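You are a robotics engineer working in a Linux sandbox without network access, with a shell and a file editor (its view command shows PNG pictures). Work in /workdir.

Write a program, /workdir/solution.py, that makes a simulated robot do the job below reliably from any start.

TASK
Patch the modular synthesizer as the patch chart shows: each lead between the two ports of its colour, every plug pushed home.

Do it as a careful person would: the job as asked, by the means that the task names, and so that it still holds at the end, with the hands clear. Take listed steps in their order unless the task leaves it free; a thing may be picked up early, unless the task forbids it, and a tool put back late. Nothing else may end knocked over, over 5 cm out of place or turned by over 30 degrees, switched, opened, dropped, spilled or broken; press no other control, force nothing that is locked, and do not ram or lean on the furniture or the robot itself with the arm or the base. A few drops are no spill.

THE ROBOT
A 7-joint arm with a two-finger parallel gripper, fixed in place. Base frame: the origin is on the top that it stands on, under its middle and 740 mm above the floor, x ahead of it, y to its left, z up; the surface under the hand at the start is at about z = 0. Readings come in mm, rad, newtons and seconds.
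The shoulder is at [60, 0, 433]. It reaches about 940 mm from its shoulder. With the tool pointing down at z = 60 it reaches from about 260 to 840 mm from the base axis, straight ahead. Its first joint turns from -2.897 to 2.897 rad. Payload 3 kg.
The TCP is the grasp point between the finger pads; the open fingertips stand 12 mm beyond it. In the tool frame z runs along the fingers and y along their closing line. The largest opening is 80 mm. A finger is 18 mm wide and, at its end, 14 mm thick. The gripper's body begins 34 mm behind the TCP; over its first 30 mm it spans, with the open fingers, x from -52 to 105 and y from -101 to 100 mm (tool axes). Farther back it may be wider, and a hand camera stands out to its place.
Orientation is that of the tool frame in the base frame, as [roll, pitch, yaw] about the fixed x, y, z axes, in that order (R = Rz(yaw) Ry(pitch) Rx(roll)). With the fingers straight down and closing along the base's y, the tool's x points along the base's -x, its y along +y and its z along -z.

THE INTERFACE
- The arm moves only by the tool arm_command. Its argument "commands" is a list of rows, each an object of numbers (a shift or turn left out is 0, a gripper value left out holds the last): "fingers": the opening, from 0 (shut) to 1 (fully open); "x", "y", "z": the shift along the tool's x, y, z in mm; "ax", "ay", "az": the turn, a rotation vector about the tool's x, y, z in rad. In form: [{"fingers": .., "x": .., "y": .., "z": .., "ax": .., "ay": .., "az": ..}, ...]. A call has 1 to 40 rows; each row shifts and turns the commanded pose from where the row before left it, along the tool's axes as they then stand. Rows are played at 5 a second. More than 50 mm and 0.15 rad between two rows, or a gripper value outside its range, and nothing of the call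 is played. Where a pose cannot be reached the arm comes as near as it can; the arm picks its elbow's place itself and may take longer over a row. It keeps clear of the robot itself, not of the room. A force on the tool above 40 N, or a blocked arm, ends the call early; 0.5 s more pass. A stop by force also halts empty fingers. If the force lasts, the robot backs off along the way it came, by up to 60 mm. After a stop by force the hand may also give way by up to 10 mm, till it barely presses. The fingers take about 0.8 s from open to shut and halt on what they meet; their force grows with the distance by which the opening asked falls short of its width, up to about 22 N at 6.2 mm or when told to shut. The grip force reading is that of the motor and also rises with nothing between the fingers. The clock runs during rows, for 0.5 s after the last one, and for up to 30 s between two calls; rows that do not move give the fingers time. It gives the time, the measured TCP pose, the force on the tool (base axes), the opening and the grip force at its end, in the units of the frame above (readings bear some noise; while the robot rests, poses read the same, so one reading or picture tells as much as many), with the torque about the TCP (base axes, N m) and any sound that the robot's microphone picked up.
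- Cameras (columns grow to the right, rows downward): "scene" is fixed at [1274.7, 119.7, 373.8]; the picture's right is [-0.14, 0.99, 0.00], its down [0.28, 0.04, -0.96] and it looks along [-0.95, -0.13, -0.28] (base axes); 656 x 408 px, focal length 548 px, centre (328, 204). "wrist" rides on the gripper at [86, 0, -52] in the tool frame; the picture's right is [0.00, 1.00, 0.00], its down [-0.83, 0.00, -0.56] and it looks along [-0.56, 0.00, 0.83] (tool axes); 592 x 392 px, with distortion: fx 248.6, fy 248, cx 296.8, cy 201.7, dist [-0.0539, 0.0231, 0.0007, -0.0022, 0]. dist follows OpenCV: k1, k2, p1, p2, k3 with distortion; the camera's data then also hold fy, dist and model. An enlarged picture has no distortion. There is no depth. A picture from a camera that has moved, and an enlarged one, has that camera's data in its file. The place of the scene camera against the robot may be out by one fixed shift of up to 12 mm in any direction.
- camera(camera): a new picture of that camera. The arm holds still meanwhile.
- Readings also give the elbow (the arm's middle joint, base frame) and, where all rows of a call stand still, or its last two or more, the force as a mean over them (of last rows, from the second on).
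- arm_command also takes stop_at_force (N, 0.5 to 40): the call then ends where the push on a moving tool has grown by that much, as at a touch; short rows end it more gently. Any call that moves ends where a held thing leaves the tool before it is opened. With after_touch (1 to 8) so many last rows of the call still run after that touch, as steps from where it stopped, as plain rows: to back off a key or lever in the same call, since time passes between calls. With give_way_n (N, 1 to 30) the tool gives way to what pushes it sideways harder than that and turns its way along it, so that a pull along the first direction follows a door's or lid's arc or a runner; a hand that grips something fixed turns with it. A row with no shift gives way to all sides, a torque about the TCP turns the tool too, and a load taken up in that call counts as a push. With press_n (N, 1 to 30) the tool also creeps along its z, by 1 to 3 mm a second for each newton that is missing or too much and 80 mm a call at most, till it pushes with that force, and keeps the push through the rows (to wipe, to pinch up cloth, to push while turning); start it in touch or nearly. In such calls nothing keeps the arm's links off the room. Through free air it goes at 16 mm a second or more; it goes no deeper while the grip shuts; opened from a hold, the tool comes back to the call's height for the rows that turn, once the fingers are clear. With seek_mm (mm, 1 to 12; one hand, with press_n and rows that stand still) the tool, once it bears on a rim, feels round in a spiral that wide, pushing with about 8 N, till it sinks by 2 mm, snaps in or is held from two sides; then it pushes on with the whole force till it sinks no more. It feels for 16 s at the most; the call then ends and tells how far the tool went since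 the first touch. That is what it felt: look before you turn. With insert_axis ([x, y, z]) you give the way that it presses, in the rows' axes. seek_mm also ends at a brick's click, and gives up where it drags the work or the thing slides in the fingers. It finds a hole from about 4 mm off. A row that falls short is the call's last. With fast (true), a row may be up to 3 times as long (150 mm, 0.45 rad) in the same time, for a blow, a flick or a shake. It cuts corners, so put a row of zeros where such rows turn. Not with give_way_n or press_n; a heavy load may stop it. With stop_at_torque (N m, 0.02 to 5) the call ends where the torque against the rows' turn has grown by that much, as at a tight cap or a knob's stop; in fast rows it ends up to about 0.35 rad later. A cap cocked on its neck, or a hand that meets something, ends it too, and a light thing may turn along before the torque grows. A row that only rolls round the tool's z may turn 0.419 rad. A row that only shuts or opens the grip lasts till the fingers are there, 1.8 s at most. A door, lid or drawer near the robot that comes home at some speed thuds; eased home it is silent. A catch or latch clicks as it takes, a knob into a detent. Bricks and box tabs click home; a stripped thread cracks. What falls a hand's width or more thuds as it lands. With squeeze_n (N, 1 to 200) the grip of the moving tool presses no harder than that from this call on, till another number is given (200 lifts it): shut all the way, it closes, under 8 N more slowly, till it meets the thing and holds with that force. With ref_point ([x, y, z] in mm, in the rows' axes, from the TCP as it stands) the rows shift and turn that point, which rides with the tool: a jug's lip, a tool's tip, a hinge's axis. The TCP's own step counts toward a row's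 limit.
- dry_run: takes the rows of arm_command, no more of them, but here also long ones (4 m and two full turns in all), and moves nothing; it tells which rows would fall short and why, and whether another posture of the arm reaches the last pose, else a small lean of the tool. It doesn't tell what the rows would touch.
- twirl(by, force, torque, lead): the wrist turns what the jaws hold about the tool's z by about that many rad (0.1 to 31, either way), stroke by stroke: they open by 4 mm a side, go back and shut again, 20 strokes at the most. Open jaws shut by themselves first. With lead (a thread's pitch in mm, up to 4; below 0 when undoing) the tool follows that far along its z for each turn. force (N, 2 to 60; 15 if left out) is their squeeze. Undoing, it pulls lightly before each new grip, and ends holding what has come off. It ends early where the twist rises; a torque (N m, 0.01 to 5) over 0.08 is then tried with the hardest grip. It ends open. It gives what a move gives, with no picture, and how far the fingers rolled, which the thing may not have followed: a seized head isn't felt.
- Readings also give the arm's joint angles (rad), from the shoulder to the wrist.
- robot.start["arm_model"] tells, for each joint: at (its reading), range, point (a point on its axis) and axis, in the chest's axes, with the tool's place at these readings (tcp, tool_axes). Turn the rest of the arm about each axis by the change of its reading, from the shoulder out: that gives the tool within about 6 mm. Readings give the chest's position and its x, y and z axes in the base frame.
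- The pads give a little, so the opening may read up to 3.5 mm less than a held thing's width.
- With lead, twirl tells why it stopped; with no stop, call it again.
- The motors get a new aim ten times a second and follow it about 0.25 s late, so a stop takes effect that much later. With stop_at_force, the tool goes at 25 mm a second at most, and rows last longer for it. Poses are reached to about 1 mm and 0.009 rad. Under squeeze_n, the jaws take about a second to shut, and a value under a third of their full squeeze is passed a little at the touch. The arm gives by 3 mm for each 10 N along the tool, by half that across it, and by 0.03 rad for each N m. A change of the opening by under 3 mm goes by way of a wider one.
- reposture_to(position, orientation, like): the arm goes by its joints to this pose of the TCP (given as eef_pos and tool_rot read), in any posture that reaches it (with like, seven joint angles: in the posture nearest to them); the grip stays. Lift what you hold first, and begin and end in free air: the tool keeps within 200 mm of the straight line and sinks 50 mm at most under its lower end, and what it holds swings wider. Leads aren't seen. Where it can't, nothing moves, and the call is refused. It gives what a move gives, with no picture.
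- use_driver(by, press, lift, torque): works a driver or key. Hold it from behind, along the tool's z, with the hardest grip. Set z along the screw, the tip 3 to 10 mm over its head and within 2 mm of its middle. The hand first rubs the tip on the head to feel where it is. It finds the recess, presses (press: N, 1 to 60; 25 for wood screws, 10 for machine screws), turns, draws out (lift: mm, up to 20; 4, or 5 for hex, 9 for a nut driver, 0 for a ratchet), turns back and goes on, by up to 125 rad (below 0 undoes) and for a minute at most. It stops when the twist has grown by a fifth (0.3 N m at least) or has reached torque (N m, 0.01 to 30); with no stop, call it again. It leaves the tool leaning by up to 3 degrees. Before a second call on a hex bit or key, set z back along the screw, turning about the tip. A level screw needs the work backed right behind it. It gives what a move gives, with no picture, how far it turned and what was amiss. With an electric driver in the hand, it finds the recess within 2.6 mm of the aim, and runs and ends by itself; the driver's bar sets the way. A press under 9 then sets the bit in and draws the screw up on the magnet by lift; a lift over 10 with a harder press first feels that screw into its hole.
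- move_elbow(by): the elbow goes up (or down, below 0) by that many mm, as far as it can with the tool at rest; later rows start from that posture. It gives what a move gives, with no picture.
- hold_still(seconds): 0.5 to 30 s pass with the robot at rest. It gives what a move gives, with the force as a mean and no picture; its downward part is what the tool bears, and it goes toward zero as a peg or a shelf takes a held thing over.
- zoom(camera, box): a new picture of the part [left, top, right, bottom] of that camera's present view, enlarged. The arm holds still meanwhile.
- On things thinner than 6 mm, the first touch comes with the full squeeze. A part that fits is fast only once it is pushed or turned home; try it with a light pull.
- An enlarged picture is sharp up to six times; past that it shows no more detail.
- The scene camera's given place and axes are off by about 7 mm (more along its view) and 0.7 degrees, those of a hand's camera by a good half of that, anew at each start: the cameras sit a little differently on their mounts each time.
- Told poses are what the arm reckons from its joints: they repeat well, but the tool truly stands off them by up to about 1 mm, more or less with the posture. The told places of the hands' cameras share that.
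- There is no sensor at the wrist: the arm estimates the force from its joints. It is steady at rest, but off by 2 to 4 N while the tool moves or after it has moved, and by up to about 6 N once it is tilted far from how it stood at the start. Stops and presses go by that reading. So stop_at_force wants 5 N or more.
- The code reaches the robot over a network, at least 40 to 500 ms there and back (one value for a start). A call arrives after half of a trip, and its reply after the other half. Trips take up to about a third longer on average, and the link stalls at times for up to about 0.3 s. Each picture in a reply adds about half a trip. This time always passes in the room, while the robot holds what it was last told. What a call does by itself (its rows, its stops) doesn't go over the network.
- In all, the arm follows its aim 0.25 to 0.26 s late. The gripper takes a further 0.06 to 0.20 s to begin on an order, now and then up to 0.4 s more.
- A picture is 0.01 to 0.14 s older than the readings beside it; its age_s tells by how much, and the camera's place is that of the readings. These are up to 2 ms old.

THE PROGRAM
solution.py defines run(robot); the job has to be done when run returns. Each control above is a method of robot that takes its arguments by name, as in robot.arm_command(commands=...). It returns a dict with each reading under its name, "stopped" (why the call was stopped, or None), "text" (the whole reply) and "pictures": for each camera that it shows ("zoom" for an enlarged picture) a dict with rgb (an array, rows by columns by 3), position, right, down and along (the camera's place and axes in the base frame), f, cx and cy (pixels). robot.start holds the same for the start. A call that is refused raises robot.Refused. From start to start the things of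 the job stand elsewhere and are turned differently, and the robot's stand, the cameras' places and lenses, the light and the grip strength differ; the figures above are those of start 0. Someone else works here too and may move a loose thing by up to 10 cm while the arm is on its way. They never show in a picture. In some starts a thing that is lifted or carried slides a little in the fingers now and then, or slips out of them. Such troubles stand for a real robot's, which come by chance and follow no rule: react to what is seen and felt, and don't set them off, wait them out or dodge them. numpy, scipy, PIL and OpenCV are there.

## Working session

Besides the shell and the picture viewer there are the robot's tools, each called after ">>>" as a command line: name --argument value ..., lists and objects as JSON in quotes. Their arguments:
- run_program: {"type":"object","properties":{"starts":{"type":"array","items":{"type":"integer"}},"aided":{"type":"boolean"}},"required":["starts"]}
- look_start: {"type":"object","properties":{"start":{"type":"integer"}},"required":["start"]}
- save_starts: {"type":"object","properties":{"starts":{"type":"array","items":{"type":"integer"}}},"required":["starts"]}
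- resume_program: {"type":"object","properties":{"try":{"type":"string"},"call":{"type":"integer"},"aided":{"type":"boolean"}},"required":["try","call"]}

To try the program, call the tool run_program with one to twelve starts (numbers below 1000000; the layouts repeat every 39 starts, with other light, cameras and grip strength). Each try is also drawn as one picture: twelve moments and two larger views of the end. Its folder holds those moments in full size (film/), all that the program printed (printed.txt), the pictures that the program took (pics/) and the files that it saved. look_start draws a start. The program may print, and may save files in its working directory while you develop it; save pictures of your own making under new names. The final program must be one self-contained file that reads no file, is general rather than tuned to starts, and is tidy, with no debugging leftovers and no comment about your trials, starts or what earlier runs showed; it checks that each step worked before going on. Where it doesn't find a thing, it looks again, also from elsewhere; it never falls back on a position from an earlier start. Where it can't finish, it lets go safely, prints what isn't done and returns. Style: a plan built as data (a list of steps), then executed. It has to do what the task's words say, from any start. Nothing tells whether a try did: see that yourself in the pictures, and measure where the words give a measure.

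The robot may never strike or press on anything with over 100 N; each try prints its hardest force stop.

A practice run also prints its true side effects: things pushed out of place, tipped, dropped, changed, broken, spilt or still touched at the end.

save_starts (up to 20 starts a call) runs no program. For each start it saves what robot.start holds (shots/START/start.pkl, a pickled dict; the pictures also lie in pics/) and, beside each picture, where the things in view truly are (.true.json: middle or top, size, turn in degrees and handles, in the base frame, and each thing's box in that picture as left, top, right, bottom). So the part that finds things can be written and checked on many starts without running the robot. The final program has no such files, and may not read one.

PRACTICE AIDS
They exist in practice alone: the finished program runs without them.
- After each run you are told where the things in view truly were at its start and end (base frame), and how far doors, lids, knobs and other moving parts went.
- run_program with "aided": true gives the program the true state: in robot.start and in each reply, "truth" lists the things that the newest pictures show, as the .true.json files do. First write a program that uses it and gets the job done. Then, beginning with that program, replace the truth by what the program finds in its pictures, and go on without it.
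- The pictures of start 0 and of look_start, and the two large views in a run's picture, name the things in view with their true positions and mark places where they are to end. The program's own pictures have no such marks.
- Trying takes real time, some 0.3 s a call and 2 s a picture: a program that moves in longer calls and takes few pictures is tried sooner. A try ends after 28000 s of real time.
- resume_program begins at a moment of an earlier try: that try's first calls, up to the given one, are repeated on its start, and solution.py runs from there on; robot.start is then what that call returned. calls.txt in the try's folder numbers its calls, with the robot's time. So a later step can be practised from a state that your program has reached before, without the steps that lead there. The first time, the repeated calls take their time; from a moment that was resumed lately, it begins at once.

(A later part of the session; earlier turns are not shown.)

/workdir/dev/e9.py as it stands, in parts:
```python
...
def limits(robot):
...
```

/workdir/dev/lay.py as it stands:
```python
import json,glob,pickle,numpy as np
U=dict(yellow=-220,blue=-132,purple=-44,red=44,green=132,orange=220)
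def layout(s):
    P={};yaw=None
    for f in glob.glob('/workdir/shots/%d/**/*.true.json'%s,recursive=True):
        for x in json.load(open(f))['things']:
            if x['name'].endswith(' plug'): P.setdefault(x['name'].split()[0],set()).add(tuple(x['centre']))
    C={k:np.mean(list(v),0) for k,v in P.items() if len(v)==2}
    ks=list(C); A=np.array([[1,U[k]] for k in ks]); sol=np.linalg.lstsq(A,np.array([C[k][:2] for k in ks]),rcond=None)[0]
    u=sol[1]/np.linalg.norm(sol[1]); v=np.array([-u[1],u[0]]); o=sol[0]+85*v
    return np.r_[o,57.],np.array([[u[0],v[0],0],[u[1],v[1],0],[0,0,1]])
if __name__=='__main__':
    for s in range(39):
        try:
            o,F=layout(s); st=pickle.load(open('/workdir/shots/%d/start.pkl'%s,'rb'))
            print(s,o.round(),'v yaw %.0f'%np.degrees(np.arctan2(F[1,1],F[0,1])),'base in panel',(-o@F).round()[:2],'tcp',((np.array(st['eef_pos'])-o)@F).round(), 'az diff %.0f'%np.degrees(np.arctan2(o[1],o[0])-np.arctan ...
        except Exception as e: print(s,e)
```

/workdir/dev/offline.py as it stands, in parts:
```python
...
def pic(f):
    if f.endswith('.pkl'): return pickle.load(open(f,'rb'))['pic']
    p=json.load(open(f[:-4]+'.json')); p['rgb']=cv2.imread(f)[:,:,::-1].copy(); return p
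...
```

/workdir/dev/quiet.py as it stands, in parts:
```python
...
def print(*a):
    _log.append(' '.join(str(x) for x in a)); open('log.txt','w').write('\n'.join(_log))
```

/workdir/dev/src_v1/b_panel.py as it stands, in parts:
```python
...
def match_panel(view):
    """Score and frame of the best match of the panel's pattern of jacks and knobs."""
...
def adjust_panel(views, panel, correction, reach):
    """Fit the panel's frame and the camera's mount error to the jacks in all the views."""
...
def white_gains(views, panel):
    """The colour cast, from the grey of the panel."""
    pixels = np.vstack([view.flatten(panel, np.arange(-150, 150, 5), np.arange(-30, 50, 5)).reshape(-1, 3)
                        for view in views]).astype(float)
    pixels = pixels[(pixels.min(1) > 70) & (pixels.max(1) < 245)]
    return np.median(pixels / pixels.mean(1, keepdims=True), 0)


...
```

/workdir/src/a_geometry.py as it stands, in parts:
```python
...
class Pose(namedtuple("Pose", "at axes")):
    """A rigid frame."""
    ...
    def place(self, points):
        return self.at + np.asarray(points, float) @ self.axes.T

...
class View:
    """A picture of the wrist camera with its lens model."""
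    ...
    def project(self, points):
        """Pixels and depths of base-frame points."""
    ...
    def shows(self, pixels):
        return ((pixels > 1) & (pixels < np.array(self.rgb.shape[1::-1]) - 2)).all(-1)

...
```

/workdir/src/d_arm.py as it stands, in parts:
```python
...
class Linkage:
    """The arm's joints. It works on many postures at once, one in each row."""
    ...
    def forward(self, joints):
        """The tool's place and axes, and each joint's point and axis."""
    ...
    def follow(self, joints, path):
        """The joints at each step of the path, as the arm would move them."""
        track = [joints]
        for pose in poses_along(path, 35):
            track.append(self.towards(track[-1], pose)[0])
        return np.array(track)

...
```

```bash
cd /workdir && for s in 0 6 10 13; do echo "=== $s"; grep -v '  cand\|  move\|^read\|^adjust\|^match\|^snap\|  prepare' runs/015_start$s/log.txt | cut -c1-220 | tail -n +10; done; ls runs/015_start0 runs/015_start0/pics | head -100
```

```text
=== 0
green [([110.07, -74.22, -40.83]), ([153.88, -74.04, -40.52])]
blue [([-110.29,  -74.33,  -40.94]), ([-154.21,  -74.09,  -41.05])]
purple [([-22.13, -74.16, -41.08]), ([-66.15, -74.44, -41.43])]
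STEP Step(action='plug_in', arguments=('purple', Port(column=5, row=1))) 29.4
route slant 40 lean 40 cost [2.86 0.96 0.05 0.06] n 21 via [ -43. -169.  168.] 0.0
pick purple [-21.93 -74.41 -41.25] [ 0.    1.   -0.01] refit [ 0.03  0.15 -0.03] [1. 1. 1. 1.] held [ 4.15  0.   22.38]
grip 9.6 [ 0.46  0.2  -0.27]
held [ 1.84 -0.99  0.74] 3.724 0.616
press 15 {'seek_mm': 4} stopped in row 3: it sank and bears again, or is held from two sides; the commanded pose is now the measured one ['the tool went since the first touch: [-0.7, 1.2, -6.7]', 'heard: snap']
seek [-0.8   0.42 16.  ] [ 0.65 -1.23 -0.8 ] True
STEP Step(action='plug_in', arguments=('purple', Port(column=3, row=1))) 81.6
  reposture [ 1.53 -0.93 -0.99  2.74 -1.03  1.74 -0.38] [-0.06  0.07  0.05  0.01  0.03 -0.07 -0.03] None [ 0.6  0.1 -0.2]
route slant -62 lean -180 cost [0.39 0.75 0.77 0.15] n 15 via [  43. -104.   89.] -20.0
pick purple [ 106.07 -141.72  -37.87] [-0.4  -0.67 -0.62] refit [0.08 0.07 0.06] [1.   1.   1.   0.91] held [-15.01   0.    14.57]
grip 10.1 [-0.17 -0.18  0.45]
held [-6.11 -1.41  0.68] -5.402 0.554
press 15 {'seek_mm': 4} stopped in row 3: it sank and bears again, or is held from two sides; the commanded pose is now the measured one ['the tool went since the first touch: [0.6, -4.6, -9.8]']
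seek [-0.11  0.31 18.94] [-0.57  5.52  9.66] False
held [ 1.54 -0.86  1.08] -6.978 0.549
press 15 {'seek_mm': 5} None ['the tool went since the first touch: [-5.7, -1.0, -1.4]']
seek [ 0.48 -1.08 16.65] [ 6.04  0.38 15.32] False
held [-1.97 -5.01  0.92] -5.116 0.408
press 15 {'seek_mm': 7} None ['the tool went since the first touch: [4.9, -4.3, -1.1]']
seek [-0.29 -0.46 17.82] [-5.22  4.04 16.62] False
SETBACK the purple plug didn't go home
STEP Step(action='plug_in', arguments=('purple', Port(column=3, row=1))) 166.8
route slant -62 lean -180 cost [2.7  0.35 1.73 0.16] n 6 via [ 21. -74.  86.] -6.0
pick purple [ 55.88 -63.09 -36.45] [-0.44 -0.56 -0.71] refit [-0.53 -0.7  -0.18] [0.81 0.65 0.85 0.77] held [-9.63  0.   18.06]
grip 9.9 [ 0.51 -0.13  0.73]
held [3.61 3.43 0.  ] -3.704 0.584
press 15 {'seek_mm': 4} stopped in row 3: it sank and bears again, or is held from two sides; the commanded pose is now the measured one ['the tool went since the first touch: [-0.1, 1.2, -6.7]', 'heard: snap']
seek [-0.1  -0.37 16.61] [-0.68 -1.46 -3.46] True
STEP Step(action='plug_in', arguments=('orange', Port(column=4, row=1))) 204.1
STOP stopped in row 3: the arm was blocked (arm near the robot's body); the commanded pose is now the measured one [346.6   2.6 170.5]
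SETBACK a move was stopped (stopped in row 3: the arm was blocked (arm near the robot's body); the commanded pose is now the measured one)
STEP Step(action='plug_in', arguments=('orange', Port(column=4, row=1))) 217.8
  reposture [ 2.36  1.16 -1.93  2.84  0.51  1.06 -1.81] [ 0.01 -0.01 -0.01  0.   -0.02 -0.01  0.01] None [ 0.1  -0.35 -0.1 ]
route slant -62 lean -180 cost [0.87 1.09 8.29 0.12] n 24 via [-172.  -91.  214.] 0.0
  reposture [ 0.66  0.43 -1.05  1.92  0.4   1.31 -0.1 ] [ 0.02  0.02 -0.03 -0.01  0.02  0.01 -0.01] None [ 0.16  0.07 -0.1 ]
pick orange [-177.51   56.09    0.47] [-0.6   0.42 -0.68] refit [-0.35 -0.75 -0.05] [0.   0.67 0.91 0.  ] held [-15.01   0.    14.57]
SETBACK the orange plug has moved
STEP Step(action='plug_in', arguments=('orange', Port(column=4, row=1))) 241.9
SETBACK no way was found to grip the plug and bring it to its jack
real time 478.213
=== 6
blue [([-154.52,  -74.09,  -41.72]), ([-110.25,  -74.09,  -41.32])]
purple [([-22.19, -74.26, -41.2 ]), ([-66.24, -74.01, -41.21])]
STEP Step(action='plug_in', arguments=('purple', Port(column=5, row=1))) 27.3
route slant 40 lean 40 cost [3.37 3.   0.03 0.03] n 30 via [ -43. -169.  168.] 0.0
pick purple [-22.19 -73.93 -40.56] [0.   1.   0.01] refit [-0.07  0.07 -0.27] [1. 1. 1. 1.] held [ 4.15  0.   22.38]
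grip 9.6 [-0.2  -0.48  0.04]
held [-1.34 -0.3  -0.4 ] 1.432 0.504
press 15 {'seek_mm': 4} stopped in row 3: it sank and bears again, or is held from two sides; the commanded pose is now the measured one ['the tool went since the first touch: [-0.8, 1.3, -14.2]', 'heard: snap']
seek [-0.16  0.57 16.09] [ 0.77 -1.56 -0.  ] True
STEP Step(action='plug_in', arguments=('purple', Port(column=3, row=1))) 76.8
  reposture [ 1.41 -0.45 -0.6   2.65 -0.59  1.44 -0.37] [-0.06  0.02  0.06  0.    0.02 -0.01 -0.02] None [0.12 0.54 0.3 ]
route slant -62 lean -180 cost [0.39 0.49 1.25 0.17] n 15 via [  43. -102.   89.] -11.0
pick purple [ 104.19 -137.41  -37.84] [-0.43 -0.68 -0.59] refit [ 0.03 -0.01 -0.06] [1. 1. 1. 1.] held [-15.01   0.    14.57]
grip 10.1 [ 0.59 -0.11  0.14]
held [4.47 2.27 0.08] -1.146 0.545
press 15 {'seek_mm': 4} stopped in row 3: it sank and bears again, or is held from two sides; the commanded pose is now the measured one ['the tool went since the first touch: [0.1, 0.7, -5.7]', 'heard: snap']
seek [ 0.61 -0.28 17.34] [-0.04 -1.62 -4.4 ] True
STEP Step(action='plug_in', arguments=('orange', Port(column=4, row=1))) 113.4
route slant 48 lean -170 cost [2.23 1.92 8.84 1.1 ] n 29 via [-206.  -98.  213.] 0.0
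pick orange [198.02 -75.26 -40.26] [-0.02  1.    0.06] refit [-0.33 -0.28 -0.5 ] [1.   0.96 0.64 0.68] held [ 6.17  0.   21.09]
grip 9.6 [ 0.88  1.18 -0.07]
SETBACK the arm can't change its posture (it found no way there; nothing moved)
STEP Step(action='plug_in', arguments=('orange', Port(column=4, row=1))) 136.8
SETBACK no way was found to grip the plug and bring it to its jack
STEP Step(action='plug_in', arguments=('orange', Port(column=4, row=1))) 145.9
route slant 43 lean -170 cost [1.29 1.92 9.29 1.02] n 25 via [-206. -100.  213.] 0.0
  reposture [ 1.68 -0.98 -1.    2.72 -0.83  1.68 -0.01] [-0.06  0.07  0.05  0.01  0.04 -0.06 -0.05] None [0.09 0.76 0.4 ]
pick orange [ 184.1  -104.33  -41.47] [ 0.22  0.9  -0.38] refit [ 0.22 -0.16  0.08] [0.75 0.75 0.46 0.5 ] held [ 7.38  0.   19.3 ]
grip 9.6 [-3.06 -1.1   6.46]
SETBACK the arm can't change its posture (it found no way there; nothing moved)
real time 298.497
=== 10
blue [([-154.72,  -74.48,  -42.02]), ([-110.42,  -74.06,  -41.33])]
purple [([-22.12, -74.66, -41.94]), ([-66.13, -74.44, -41.2 ])]
STEP Step(action='plug_in', arguments=('purple', Port(column=5, row=1))) 32.2
route slant 43 lean 40 cost [1.73 0.68 0.88 0.94] n 31 via [ -43. -169.  167.] 0.0
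pick purple [-66.34 -74.09 -40.76] [-0.    1.   -0.02] refit [0.12 0.11 0.16] [1. 1. 1. 1.] held [ 4.92  0.   21.94]
grip 9.8 [-0.14 -0.05 -0.11]
  reposture [-1.52 -0.58  1.53  2.53 -0.22  0.19  1.22] [-0.   -0.02  0.01  0.    0.06 -0.01 -0.04] None [ 0.14 -0.11  0.  ]
held [ 0.92  1.24 -0.52] 0.143 0.606
press 15 {'seek_mm': 4} stopped in row 3: it sank and bears again, or is held from two sides; the commanded pose is now the measured one ['the tool went since the first touch: [-0.4, 0.5, -6.2]', 'heard: snap']
seek [-0.57  0.61 16.2 ] [-0.7   0.88 -0.74] True
STEP Step(action='plug_in', arguments=('purple', Port(column=3, row=1))) 86.0
route slant 43 lean 170 cost [1.76 0.23 0.86 0.1 ] n 6 via [ 55. -83.  88.] -9.0
  reposture [-0.08  0.24  0.21  1.95 -0.32  1.18 -0.74] [-0.01 -0.    0.01  0.   -0.   -0.   -0.  ] None [0.22 0.2  0.  ]
pick purple [140.2  -93.22 -38.61] [-0.53 -0.7  -0.48] refit [-0.03 -0.11 -0.05] [1.   1.   1.   0.79] held [ 4.92  0.   21.94]
grip 9.4 [1.29 0.2  0.56]
held [ 0.2  -3.21 -0.4 ] 1.146 0.581
press 15 {'seek_mm': 4} stopped in row 3: it sank and bears again, or is held from two sides; the commanded pose is now the measured one ['the tool went since the first touch: [0.3, 3.0, -14.3]', 'heard: snap']
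seek [-0.17 -0.21 16.28] [0.32 3.14 0.14] True
STEP Step(action='plug_in', arguments=('orange', Port(column=4, row=1))) 131.6
  reposture [-2.08 -0.57  1.71  2.11  1.11  1.48  0.72] [-0.    0.01  0.01  0.   -0.01 -0.01  0.01] None [0.39 0.01 0.7 ]
SETBACK no way was found to grip the plug and bring it to its jack
STEP Step(action='plug_in', arguments=('orange', Port(column=4, row=1))) 148.5
SETBACK no way was found to grip the plug and bring it to its jack
STEP Step(action='plug_in', arguments=('orange', Port(column=4, row=1))) 160.2
SETBACK no way was found to grip the plug and bring it to its jack
real time 271.609
=== 13
blue [([-154.  ,  -74.43,  -40.4 ]), ([-110.01,  -74.25,  -40.45])]
purple []
STEP Step(action='plug_in', arguments=('purple', Port(column=5, row=1))) 34.2
route slant 40 lean 40 cost [3.06 0.86 0.04 0.04] n 12 via [ -43. -169.  168.] 0.0
pick purple [-21.93 -73.81 -40.87] [-0.  1. -0.] refit [-0.09  0.12 -0.04] [1. 1. 1. 1.] held [ 4.15  0.   22.38]
grip 9.5 [-0.17  0.13  0.5 ]
held [ 2.15 -1.34  0.26] 2.558 0.601
press 15 {'seek_mm': 4} stopped in row 3: it sank and bears again, or is held from two sides; the commanded pose is now the measured one ['the tool went since the first touch: [0.1, 0.0, -5.5]', 'heard: snap']
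seek [ 0.06  0.45 16.27] [ 0.58  0.21 -0.97] True
STEP Step(action='plug_in', arguments=('purple', Port(column=3, row=1))) 94.8
route slant -62 lean -180 cost [0.39 0.51 0.88 0.22] n 9 via [  43. -104.   89.] -12.0
  reposture [ 1.66 -0.37 -0.4   2.63 -0.25  0.96 -0.46] [-0.02  0.    0.02 -0.    0.01 -0.   -0.  ] None [-0.42  0.04 -0.5 ]
pick purple [ 104.31 -142.47  -39.03] [-0.46 -0.69 -0.56] refit [-0.02  0.03 -0.  ] [0.96 1.   1.   1.  ] held [-15.01   0.    14.57]
grip 10.0 [-0.79 -0.41 -0.16]
held [5.71 0.98 0.74] -0.43 0.567
press 15 {'seek_mm': 4} stopped in row 3: it sank and bears again, or is held from two sides; the commanded pose is now the measured one ['the tool went since the first touch: [2.4, -2.6, -8.3]']
seek [-0.24 -0.48 17.09] [ 0.02  2.86 -1.18] False
press 24 {} None []
push [-0.02  2.77 -2.06] False
STEP Step(action='plug_in', arguments=('orange', Port(column=4, row=1))) 160.0
SETBACK no way was found to grip the plug and bring it to its jack
STEP Step(action='plug_in', arguments=('orange', Port(column=4, row=1))) 175.7
SETBACK no way was found to grip the plug and bring it to its jack
STEP Step(action='plug_in', arguments=('orange', Port(column=4, row=1))) 190.9
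SETBACK no way was found to grip the plug and bring it to its jack
real time 326.705
runs/015_start0:
calls.txt
film
film.png
log.txt
pics
printed.txt
s01_grip.png
s02_carry.png
s03_in.png
s04_done.png
s05_grip.png
s06_carry.png
s07_setback.png
s08_grip.png
s09_carry.png
s10_in.png
s11_done.png
s12_setback.png
s13_setback.png
s14_setback.png
solution.py

runs/015_start0/pics:
000_scene.json
000_scene.png
000_wrist.json
000_wrist.png
004_wrist.json
004_wrist.png
009_wrist.json
009_wrist.png
014_wrist.json
014_wrist.png
016_wrist.json
016_wrist.png
018_wrist.json
018_wrist.png
021_wrist.json
021_wrist.png
023_wrist.json
023_wrist.png
025_wrist.json
025_wrist.png
031_wrist.json
031_wrist.png
033_wrist.json
033_wrist.png
035_wrist.json
035_wrist.png
041_wrist.json
041_wrist.png
044_zoom.json
044_zoom.png
050_zoom.json
050_zoom.png
053_zoom.json
053_zoom.png
059_zoom.json
059_zoom.png
063_zoom.json
063_zoom.png
068_wrist.json
068_wrist.png
070_wrist.json
070_wrist.png
072_wrist.json
072_wrist.png
078_wrist.json
078_wrist.png
081_zoom.json
081_zoom.png
083_zoom.json
083_zoom.png
086_zoom.json
086_zoom.png
092_zoom.json
092_zoom.png
098_zoom.json
098_zoom.png
104_zoom.json
104_zoom.png
110_wrist.json
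110_wrist.png
112_wrist.json
112_wrist.png
114_wrist.json
114_wrist.png
119_wrist.json
119_wrist.png
122_zoom.json
122_zoom.png
124_zoom.json
124_zoom.png
127_zoom.json
127_zoom.png
131_zoom.json
131_zoom.png
136_zoom.json
136_zoom.png
```

View /workdir/start0/pics/000_scene.png

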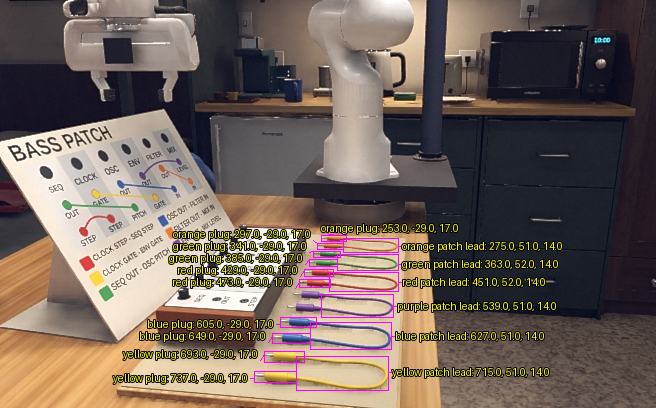

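```bash
cd /workdir && cat dev/t9.py && for s in 0 6 10 13; do grep -n 'zoom' runs/015_start$s/calls.txt | grep wrist | cut -c1-100; echo; done; cat runs/015_start6/calls.txt | cut -c1-110 | sed -n 25,130p
```

```text
exec(open('dev/offline.py').read())
st=pickle.load(open('shots/0/start.pkl','rb'))
ims=[]
for s,n,held in ((13,40,Plug(np.array([5.76,0,23.05]),unit([.643,0,.766]))),(13,63,Plug(np.array([5.27,0,23.72]),unit([.643,0,.766]))),(6,88,Plug(np.array([5.86,0,22.96]),unit([.682,0,.731])))):
    st=pickle.load(open('shots/%d/start.pkl'%s,'rb'))
    mount=Pose(np.array(st['eef_pos']),Rotation.from_euler('xyz',st['tool_rot']).as_matrix()).inverse()@View(st['pictures']['wrist']).told
    v=View(pic('runs/014_start%d/pics/%03d_zoom.png'%(s,n)),pickle.load(open('dev/sv%d.pkl'%s,'rb'))['corr']); hand=v.told@mount.inverse()
    for d,r in ((0,0),(5,0),(-4,.15),(2,-.2)):
        h=nudged(held,np.r_[held.axis*d,0,r,0]); t=time.time()
        f=fit_held(v,hand,h); print('   ',tip_of(f)-tip_of(held),np.degrees(np.arctan2(f.axis[0],f.axis[2])).round(1),round(time.time()-t,2))
        if d==0:
            im=v.rgb[:,:,::-1].copy()
            for u in _edges: cv2.circle(im,tuple(int(round(t)) for t in u),1,(0,255,0),-1)
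            ims.append(im)
cv2.imwrite('view/m.png',np.hstack(ims))




25 39.7 s arm_command
26 39.8 s camera
27 41.0 s arm_command
28 41.1 s camera
29 42.5 s arm_command
30 42.6 s camera
31 44.5 s arm_command
32 47.3 s arm_command
33 49.1 s arm_command
34 49.2 s camera
35 50.7 s arm_command
36 51.7 s arm_command
37 51.8 s zoom
38 53.0 s arm_command
39 56.3 s arm_command
40 59.3 s arm_command
41 61.1 s arm_command
42 61.2 s zoom
43 65.1 s arm_command
44 65.2 s zoom
45 66.6 s arm_command
46 67.4 s arm_command
47 72.0 s arm_command
48 72.1 s zoom
49 73.2 s arm_command
50 74.6 s arm_command
51 76.8 s arm_command
52 76.9 s zoom
53 80.7 s reposture_to
54 82.4 s arm_command
55 82.5 s camera
56 83.8 s arm_command
57 83.9 s camera
58 85.1 s arm_command
59 85.2 s camera
60 86.9 s arm_command
61 90.1 s arm_command
62 91.9 s arm_command
63 92.0 s camera
64 93.3 s arm_command
65 94.3 s arm_command
66 94.4 s zoom
67 95.7 s arm_command
68 95.8 s zoom
69 100.1 s arm_command
70 100.2 s zoom
71 101.5 s arm_command
72 102.3 s arm_command
73 108.5 s arm_command
74 108.6 s zoom
75 109.6 s arm_command
76 110.8 s arm_command
77 113.4 s arm_command
78 113.5 s zoom
79 114.6 s arm_command
80 115.8 s arm_command
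81 115.9 s camera
82 117.3 s arm_command
83 117.4 s camera
84 118.7 s arm_command
85 118.8 s camera
86 120.2 s arm_command
87 126.5 s arm_command
88 128.3 s arm_command
89 128.4 s camera
90 129.9 s arm_command
91 130.9 s arm_command
92 131.0 s zoom
93 132.2 s arm_command
94 135.4 s arm_command
95 135.7 s zoom
96 136.8 s arm_command
97 137.8 s arm_command
98 139.0 s arm_command
99 139.1 s camera
100 140.5 s arm_command
101 140.6 s camera
102 141.9 s arm_command
103 142.0 s camera
104 143.2 s arm_command
105 144.8 s zoom
106 145.9 s arm_command
107 146.7 s arm_command
108 147.9 s arm_command
109 148.0 s camera
110 149.4 s arm_command
111 149.6 s camera
112 150.8 s arm_command
113 150.9 s camera
114 152.3 s arm_command
115 158.7 s reposture_to
116 160.5 s arm_command
117 160.6 s camera
118 162.0 s arm_command
119 163.0 s arm_command
120 163.1 s zoom
121 164.4 s arm_command
122 167.6 s arm_command
123 167.8 s zoom
124 168.9 s arm_command
```

```bash
cd /workdir && python3 - <<'E'
import glob,json
for s in (0,6,10,13):
    L=[]
    for f in sorted(glob.glob('runs/015_start%d/pics/*_zoom.json'%s)):
        j=json.load(open(f))
        if j['position'][0]<1000 and abs(j['position'][1])<900 and j['position'][2]<300: L.append(f[:-5]+'.png')
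    print(s,[l[-12:-9] for l in L])
E
cat dev/mont.py
```

```text
0 ['053', '086', '092', '098', '127']
6 ['053', '084']
10 ['055', '089']
13 ['055', '098']
import sys, cv2, numpy as np
def mont(files,out,cols=3,w=None):
    ims=[cv2.imread(f) if isinstance(f,str) else f for f in files]
    w=w or max(i.shape[1] for i in ims)
    ims=[cv2.resize(i,(w,int(i.shape[0]*w/i.shape[1])),interpolation=cv2.INTER_AREA if i.shape[1]>w else cv2.INTER_CUBIC) for i in ims]
    h=max(i.shape[0] for i in ims)
    rows=-(-len(ims)//cols); o=np.zeros((rows*h,cols*w,3),np.uint8)
    for k,i in enumerate(ims):
        y,x=k//cols*h,k%cols*w; o[y:y+i.shape[0],x:x+w]=i
        if isinstance(files[k],str): cv2.putText(o,files[k].split('/')[-1][:-4],(x+3,y+14),0,0.5,(0,255,255),1)
    cv2.imwrite(out,o)
if __name__=='__main__':
    mont(sys.argv[4:],sys.argv[1],int(sys.argv[2]),int(sys.argv[3]) or None)
```

```bash
cd /workdir && python3 dev/mont.py view/m.png 3 520 runs/015_start0/pics/{053,086,092,098,127}_zoom.png runs/015_start6/pics/{053,084}_zoom.png runs/015_start10/pics/089_zoom.png runs/015_start13/pics/098_zoom.png
```

```text
(no output)
```

View /workdir/view/m.png

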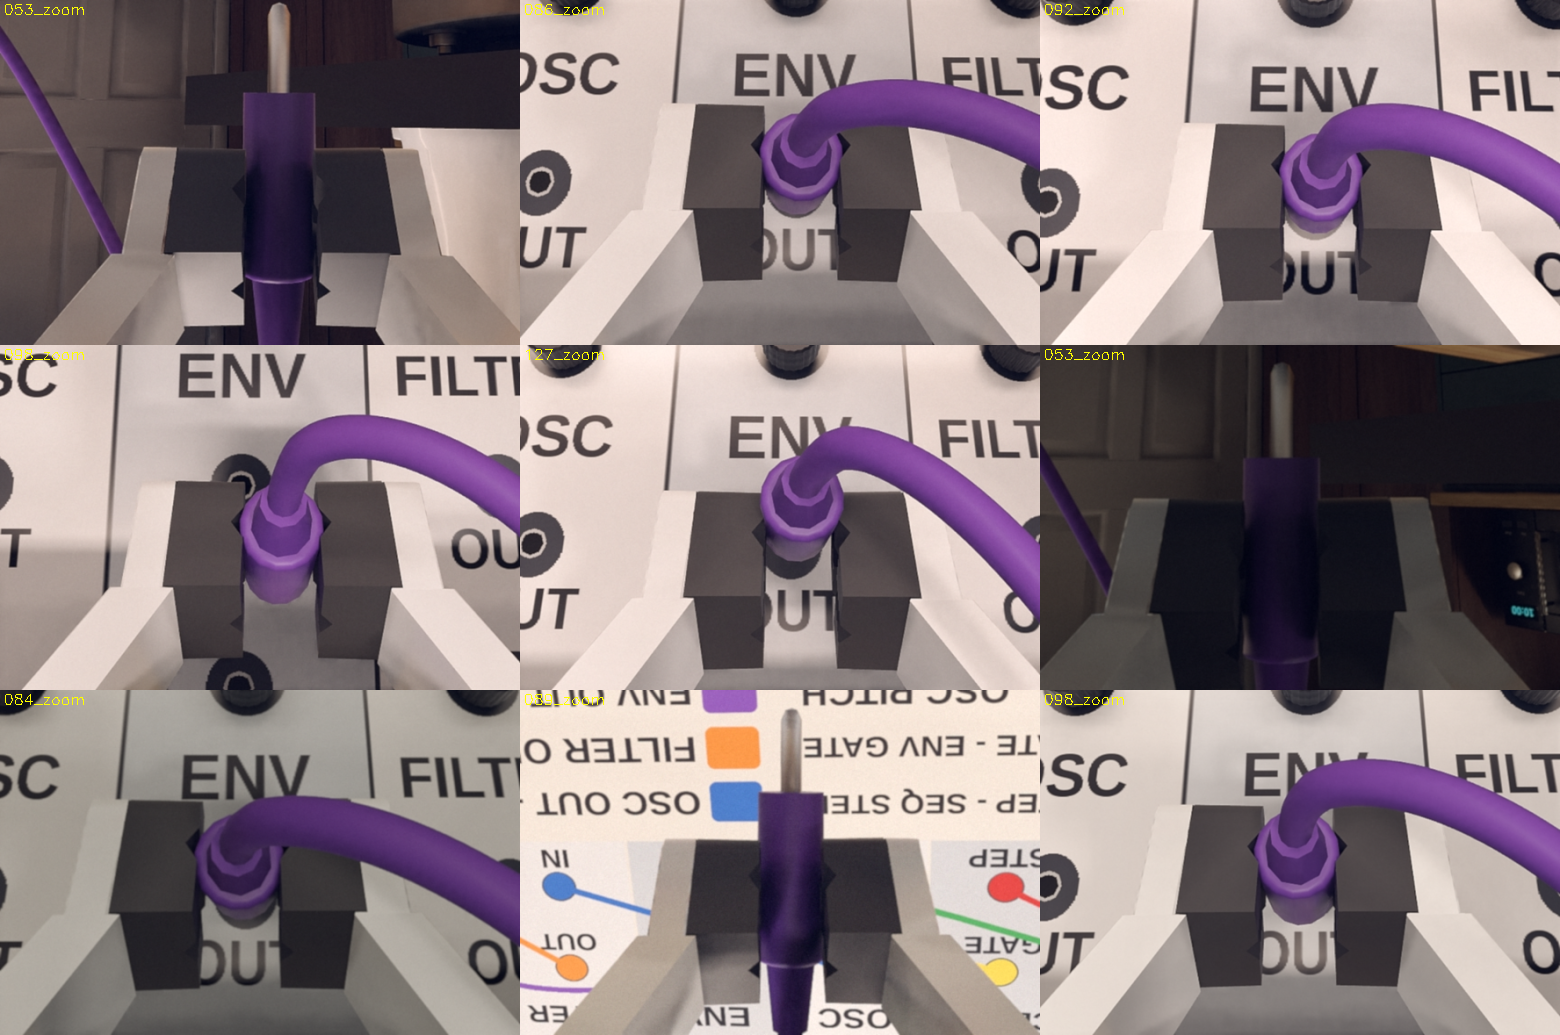

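```bash
cd /workdir && for s in 0 10 13; do ls runs/015_start$s/pics/*_wrist.png | tail -9 | tr '\n' ' '; echo; done; grep -B3 -A1 'STOP' runs/015_start0/log.txt | cut -c1-200; grep -A22 "orange', Port" runs/015_start13/log.txt | head -30 | cut -c1-160; cat dev/t7.py
```

```text
runs/015_start0/pics/139_wrist.png runs/015_start0/pics/141_wrist.png runs/015_start0/pics/149_wrist.png runs/015_start0/pics/152_wrist.png runs/015_start0/pics/154_wrist.png runs/015_start0/pics/159_wrist.png runs/015_start0/pics/165_wrist.png runs/015_start0/pics/168_wrist.png runs/015_start0/pics/170_wrist.png 
runs/015_start10/pics/102_wrist.png runs/015_start10/pics/105_wrist.png runs/015_start10/pics/107_wrist.png runs/015_start10/pics/114_wrist.png runs/015_start10/pics/116_wrist.png runs/015_start10/pics/118_wrist.png runs/015_start10/pics/125_wrist.png runs/015_start10/pics/128_wrist.png runs/015_start10/pics/130_wrist.png 
runs/015_start13/pics/112_wrist.png runs/015_start13/pics/114_wrist.png runs/015_start13/pics/117_wrist.png runs/015_start13/pics/124_wrist.png runs/015_start13/pics/126_wrist.png runs/015_start13/pics/128_wrist.png runs/015_start13/pics/135_wrist.png runs/015_start13/pics/137_wrist.png runs/015_start13/pics/139_wrist.png 
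  move [504.  -7. 350.] 2 miss 1.4 0.004 F 1 [ 1.81 -1.11 -1.33  2.37 -1.38  1.92 -0.55] dq 0.01
  move [504.  -7. 165.] 5 miss 1.1 0.005 F 2 [ 1.96 -1.21 -1.79  2.39 -1.71  1.71 -0.39] dq 0.01
  move [419.  58. 200.] 3 miss 0.5 0.005 F 1 [ 1.98 -1.2  -1.65  2.58 -1.54  1.8  -0.18] dq 0.01
STOP stopped in row 3: the arm was blocked (arm near the robot's body); the commanded pose is now the measured one [346.6   2.6 170.5]
SETBACK a move was stopped (stopped in row 3: the arm was blocked (arm near the robot's body); the commanded pose is now the measured one)
STEP Step(action='plug_in', arguments=('orange', Port(column=4, row=1))) 160.0
  prepare 0.013 0.711 2.362
  move [245. 449. 350.] 2 miss 0.7 0.005 F 3 [ 1.61  0.1  -0.26  2.17 -0.5   1.25 -0.77] dq 0.02
  move [245. 449. 165.] 5 miss 0.8 0.004 F 5 [ 1.61  0.48 -0.28  2.2  -0.51  0.87 -0.63] dq 0.02
  move [139. 433. 200.] 3 miss 1.1 0.006 F 3 [ 1.76  0.33 -0.23  2.31 -0.43  0.98 -0.51] dq 0.03
  move [126. 327. 165.] 3 miss 0.7 0.004 F 3 [ 1.76  0.22 -0.22  2.63 -0.55  0.81 -0.36] dq 0.03
  move [126. 327. 350.] 5 miss 1.0 0.008 F 3 [ 1.8  -0.29 -0.2   2.59 -0.47  1.33 -0.52] dq 0.02
  cand [128.86 236.55  13.91] [139.08 227.68  15.98] [ 0.72 -0.69  0.02] [1. 1. 1.]
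  cand [164.56 263.69  15.17] [169.73 259.12  15.66] [ 0.72 -0.7   0.01] [1. 1. 1.]
  cand [493.61 472.    54.76] [480.89 481.53  57.63] [-0.8   0.59  0.13] [0.35 0.2  0.  ]
  cand [483.14 483.56  53.73] [482.11 487.07  52.25] [-0.26  0.87 -0.42] [0.39 0.2  0.  ]
  cand [458.46 505.37  55.23] [452.98 506.87  56.97] [-0.88  0.38  0.29] [0.35 0.5  0.  ]
  cand [466.48 495.73  56.69] [450.47 507.39  57.15] [-0.78  0.62  0.02] [0.61 0.57 0.  ]
SETBACK no way was found to grip the plug and bring it to its jack
snap 9 setback
STEP Step(action='plug_in', arguments=('orange', Port(column=4, row=1))) 175.7
  prepare 0.013 0.711 1.165
  move [127. 327. 350.] 1 miss 0.7 0.006 F 3 [ 1.8  -0.29 -0.2   2.59 -0.47  1.33 -0.53] dq 0.00
  move [127. 327. 165.] 5 miss 1.2 0.004 F 5 [ 1.8   0.22 -0.25  2.63 -0.54  0.8  -0.36] dq 0.02
  move [139. 433. 200.] 3 miss 1.3 0.004 F 4 [ 1.74  0.33 -0.2   2.3  -0.44  0.99 -0.51] dq 0.03
  move [245. 449. 165.] 3 miss 1.5 0.001 F 5 [ 1.63  0.48 -0.31  2.2  -0.49  0.86 -0.64] dq 0.02
  move [245. 449. 350.] 5 miss 1.0 0.008 F 4 [ 1.62  0.09 -0.27  2.18 -0.51  1.25 -0.77] dq 0.05
  cand [134.12 231.78  13.56] [139.16 227.73  15.69] [ 0.72 -0.69  0.01] [1. 1. 1.]
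  cand [162.18 266.52  15.9 ] [169.8  259.24  16.27] [ 0.72 -0.69  0.03] [1. 1. 1.]
  cand [484.85 474.95  58.81] [498.23 462.24  58.48] [ 0.71 -0.7   0.  ] [0.   0.26 0.29]
  cand [503.23 462.12  55.45] [506.76 460.86  54.02] [ 0.87 -0.33 -0.35] [0.   0.2  0.73]
  cand [479.04 484.61  55.74] [475.22 484.58  57.37] [-0.85  0.07  0.53] [0.   0.36 0.45]
  cand [495.46 465.77  58.35] [484.05 470.79  62.42] [-0.89  0.36  0.27] [0.   0.56 0.38]
  cand [464.68 494.97  58.32] [449.71 506.65  58.45] [-0.76  0.65  0.03] [0.   0.69 0.64]
  cand [456.34 505.34  56.94] [452.4 507.1  56.1] [-0.76  0.65  0.02] [0.   0.54 0.54]
exec(open('dev/offline.py').read())
def survey_views(run):
    fs=sorted(glob.glob(run+'/pics/*_wrist.png'))[1:]
    fs=[f for f in fs][1:8]
    views=[View(pic(f)) for f in fs]
    sc,panel=match_panel(views[0]); corr=np.zeros(6)
    for reach in (14,4): panel,corr=adjust_panel(views,panel,corr,reach)
    return views,panel,white_gains(views[:2],panel),corr
if __name__=='__main__':
    ims=[]
    for s in (0,6,10,13):
        views,panel,gains,corr=survey_views('runs/014_start%d'%s)
        chart=find_chart(views[2:5],panel)
        flat=views[3].flatten(chart,np.arange(-320,320),np.arange(220,-200,-1))
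        ims.append(np.clip(flat/gains,0,255).astype(np.uint8)[:,:,::-1])
        pickle.dump(dict(panel=tuple(panel),chart=tuple(chart),gains=gains,corr=corr),open('dev/sv%d.pkl'%s,'wb'))
    cv2.imwrite('view/m.png',np.vstack([np.hstack(ims[:2]),np.hstack(ims[2:])]))
    st=pickle.load(open('shots/0/start.pkl','rb')); print(st['arm_model'])
```

```bash
cd /workdir && python3 dev/mont.py view/m.png 3 592 runs/015_start0/pics/{139,149,154}_wrist.png runs/015_start10/pics/{102,105,107}_wrist.png runs/015_start13/pics/{112,114,117}_wrist.png
```

```text
(no output)
```

View /workdir/view/m.png

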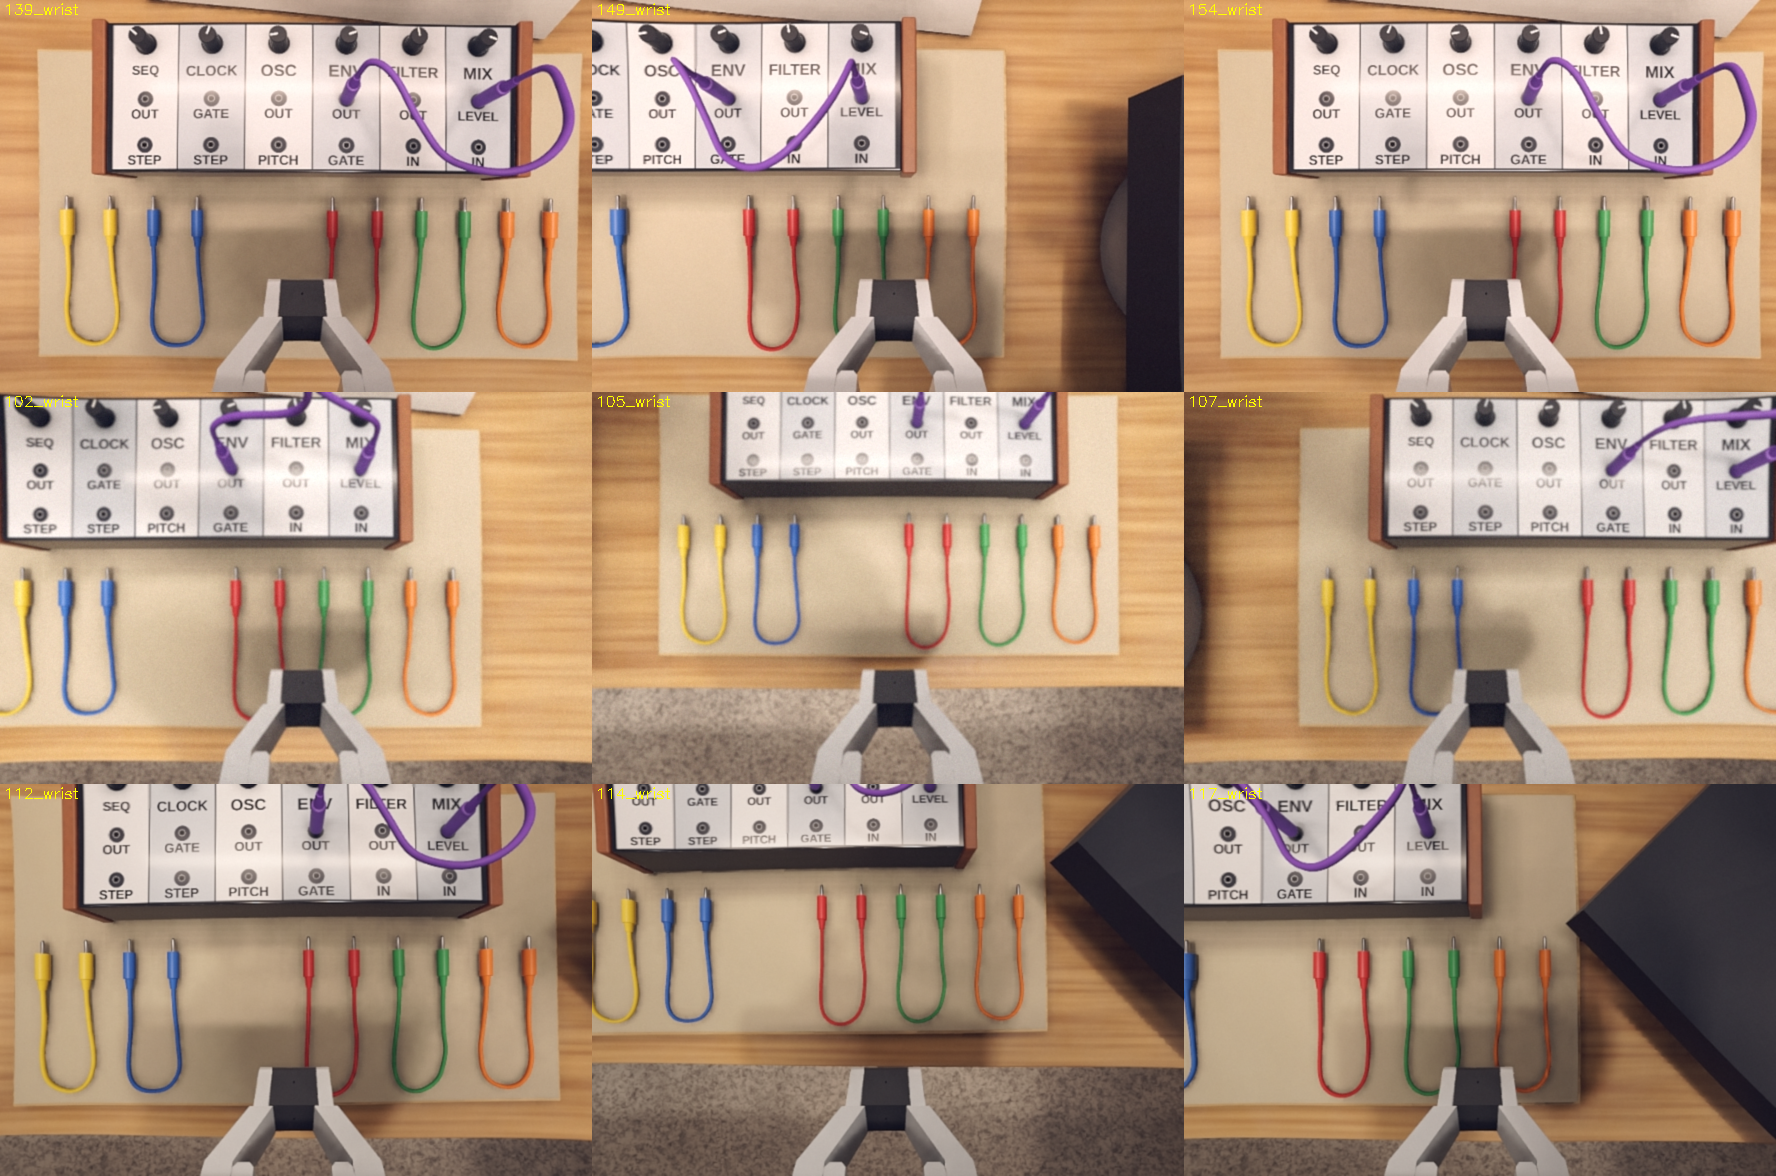

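```bash
cd /workdir && cat > dev/t10.py <<'E'
exec(open('dev/offline.py').read())
U=dict(yellow=-220,blue=-132,purple=-44,red=44,green=132,orange=220)
def survey_views(run):
    fs=sorted(glob.glob(run+'/pics/*_wrist.png'))[2:9]
    views=[View(pic(f)) for f in fs]
    sc,panel=match_panel(views[0]); corr=np.zeros(6)
    for reach in (14,4): panel,corr=adjust_panel(views,panel,corr,reach)
    return views,panel,white_gains(views[:2],panel),corr
if __name__=='__main__':
  for run in ['runs/015_start%d'%s for s in (0,6,10,13)]:
    views,panel,gains,corr=survey_views(run); print(run,gains)
    for v in (views[1],views[6]):
        hsv=cv2.cvtColor((v.rgb/gains/255).astype(np.float32),cv2.COLOR_RGB2HSV)
        def at(P):
            px=v.project(panel.place(P))[0]; px=px[v.shows(px)].round().astype(int)
            if len(px)<3: return '-'
            x=hsv[px[:,1],px[:,0]]; x[:,0]=(x[:,0]+40)%360-40; q=np.percentile(x,[5,50,95],axis=0); return 'h %3.0f %3.0f %3.0f s %.2f %.2f %.2f v %.2f'%(*q[:,0],*q[:,1],q[1,2])
        for c in ('orange','yellow','red','purple'):
            print('  %-7s'%c,at([[U[c]+d+a,-74-b,-40.5] for d in (-22,22) for a in (-2.5,0,2.5) for b in range(4,23,2)]),end=' | ' if c in('orange','red') else '\n')
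        print('  wood   ',at([[s*x,y,-57] for s in (-1,1) for x in range(290,340,5) for y in range(-200,0,5)]),'|   mat    ',at([[x,-50,-46] for x in range(-250,250,3)]))
        print('  cheek  ',at([[s*174,y,0] for s in (-1,1) for y in range(-35,75,2)]))
E
python3 dev/t10.py 2>&1 | grep -v ^adjust
```

```text
runs/015_start0 [1.06 0.98 0.96]
  orange  h  21  23  24 s 0.64 0.70 0.75 v 0.81 |   yellow  h  48  49  52 s 0.52 0.61 0.73 v 0.93
  red     h  -3  -1   0 s 0.57 0.68 0.71 v 0.64 |   purple  h 269 271 274 s 0.40 0.48 0.52 v 0.60
  wood    h  25  31  35 s 0.39 0.48 0.55 v 0.72 |   mat     h  35  38  41 s 0.21 0.24 0.26 v 0.60
  cheek   h  17  20  22 s 0.47 0.51 0.53 v 0.69
  orange  h  22  24  25 s 0.63 0.69 0.74 v 0.90 |   yellow  h  49  57  68 s 0.47 0.62 0.73 v 0.94
  red     h   0   1   2 s 0.47 0.60 0.68 v 0.92 |   purple  h 270 272 274 s 0.37 0.41 0.51 v 0.87
  wood    h  24  31  38 s 0.34 0.46 0.51 v 0.76 |   mat     h  36  38  43 s 0.20 0.22 0.24 v 0.78
  cheek   h  19  20  21 s 0.44 0.47 0.51 v 0.74
runs/015_start6 [1.04 1.   0.96]
  orange  h  21  22  23 s 0.64 0.71 0.78 v 0.55 |   yellow  h  45  46  48 s 0.64 0.68 0.75 v 0.55
  red     h  -6  -4  -2 s 0.63 0.69 0.74 v 0.34 |   purple  h 264 266 268 s 0.51 0.54 0.58 v 0.30
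  wood    h  28  32  34 s 0.44 0.49 0.55 v 0.46 |   mat     h  29  34  40 s 0.22 0.25 0.27 v 0.33
  cheek   h  13  16  18 s 0.49 0.52 0.55 v 0.38
  orange  h  19  20  21 s 0.68 0.71 0.76 v 0.52 |   yellow  h  46  47  48 s 0.63 0.69 0.77 v 0.60
  red     h  -2  -1   1 s 0.60 0.64 0.70 v 0.55 |   purple  h 269 270 272 s 0.43 0.47 0.55 v 0.49
  wood    h  23  29  34 s 0.46 0.49 0.53 v 0.45 |   mat     h  32  38  40 s 0.24 0.25 0.27 v 0.42
  cheek   h  14  16  17 s 0.46 0.49 0.56 v 0.40
runs/015_start10 [1.04 0.99 0.98]
  orange  h  26  29  32 s 0.46 0.57 0.70 v 0.97 |   yellow  h  44  45  46 s 0.65 0.69 0.71 v 0.76
  red     h  -2   1   2 s 0.55 0.63 0.66 v 0.77 |   purple  h 267 269 272 s 0.47 0.50 0.52 v 0.50
  wood    h  28  34  37 s 0.40 0.46 0.53 v 0.86 |   mat     h -20  36  42 s 0.10 0.22 0.28 v 0.62
  cheek   h  13  22  23 s 0.46 0.48 0.50 v 0.76
  orange  h  22  25  27 s 0.58 0.68 0.73 v 0.76 |   yellow  h  44  45  46 s 0.67 0.70 0.74 v 0.62
  red     h  -4  -2   0 s 0.58 0.63 0.67 v 0.54 |   purple  h 268 270 273 s 0.43 0.48 0.54 v 0.52
  wood    h  25  32  36 s 0.39 0.44 0.55 v 0.74 |   mat     h  28  37  42 s 0.17 0.24 0.27 v 0.52
  cheek   h  17  21  23 s 0.41 0.48 0.53 v 0.68
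runs/015_start13 [1.05 0.99 0.96]
  orange  h  23  24  25 s 0.60 0.66 0.77 v 0.82 |   yellow  h  47  48  50 s 0.58 0.65 0.74 v 0.79
  red     h  -4  -3  -2 s 0.60 0.70 0.74 v 0.54 |   purple  h 266 269 271 s 0.44 0.51 0.56 v 0.47
  wood    h  14  32  35 s 0.25 0.45 0.51 v 0.66 |   mat     h  32  37  40 s 0.21 0.24 0.26 v 0.53
  cheek   h  17  19  20 s 0.49 0.51 0.53 v 0.59
  orange  h  21  22  23 s 0.65 0.71 0.76 v 0.73 |   yellow  h  47  49  49 s 0.56 0.68 0.75 v 0.82
  red     h  -0   0   2 s 0.53 0.63 0.69 v 0.77 |   purple  h 270 271 273 s 0.39 0.43 0.52 v 0.69
  wood    h   3  32 257 s 0.17 0.44 0.49 v 0.53 |   mat     h  37  38  40 s 0.22 0.23 0.24 v 0.62
  cheek   h  17  18  19 s 0.44 0.48 0.51 v 0.60
```

```bash
cd /workdir && cat > dev/k4.py <<'E'
exec(open('dev/offline.py').read())
st=pickle.load(open('shots/0/start.pkl','rb')); L=Linkage(st)
print(L.limits.T, L.points)
q=np.array([[1.98,-1.2,-1.65,2.58,-1.54,1.8,-0.18]]); at,ax,P,D=L.forward(q); p=Pose(at[0],ax[0])
tr=L.follow(q,[p,Pose(np.array([346.6,2.6,170.5]),ax[0])]); print(tr[-1]); at,ax,P,D=L.forward(tr[-1]); print(at,P[0].round(),D[0])
E
python3 dev/k4.py; grep -A3 'STOP' runs/015_start0/log.txt | cut -c1-150 | tail -2; grep -A8 'STOP' runs/015_start0/log.txt | grep move | head -3
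```

```text
[[-2.86 -1.73 -2.86  0.1  -2.86 -0.58 -3.65]
 [ 2.86  1.73  2.86  3.04  2.86  3.12  2.08]] [[  60.     0.   432.9]
 [  60.     0.   432.9]
 [  70.5   -7.8  748.7]
 [ 136.1  -57.8  745.2]
 [ 392.8 -253.6  521.6]
 [ 392.8 -253.6  521.6]
 [ 462.9 -306.9  414.7]]
[[ 1.71 -1.18 -1.69  2.84 -1.67  1.74 -0.18]]
[[345.27   4.84 171.21]] [[  60.    0.  433.]
 [  60.    0.  433.]
 [ 100. -289.  554.]
 [ 182. -282.  545.]
 [ 330.   48.  391.]
 [ 330.   48.  391.]
 [ 345.   60.  254.]] [[ 0.    0.    1.  ]
 [-0.99 -0.14  0.  ]
 [ 0.13 -0.91  0.38]
 [ 0.07  0.4   0.92]
 [ 0.18  0.9  -0.4 ]
 [-0.98  0.15 -0.1 ]
 [-0.   -0.56 -0.83]]
snap 12 setback
  move [347.  76. 350.] 10 miss 1.0 0.003 F 1 [ 2.78  0.8  -2.19  2.81  0.08  1.1  -1.27] dq 0.23
SETBACK a move was stopped (stopped in row 3: the arm was blocked (arm near the robot's body); the commanded pose is now the measured one)
  move [347.  76. 350.] 10 miss 1.0 0.003 F 1 [ 2.78  0.8  -2.19  2.81  0.08  1.1  -1.27] dq 0.23
  move [334.  -7. 165.] 5 miss 1.4 0.001 F 2 [ 1.99  0.83 -1.16  2.94  0.87  0.46 -1.67] dq 0.02
```

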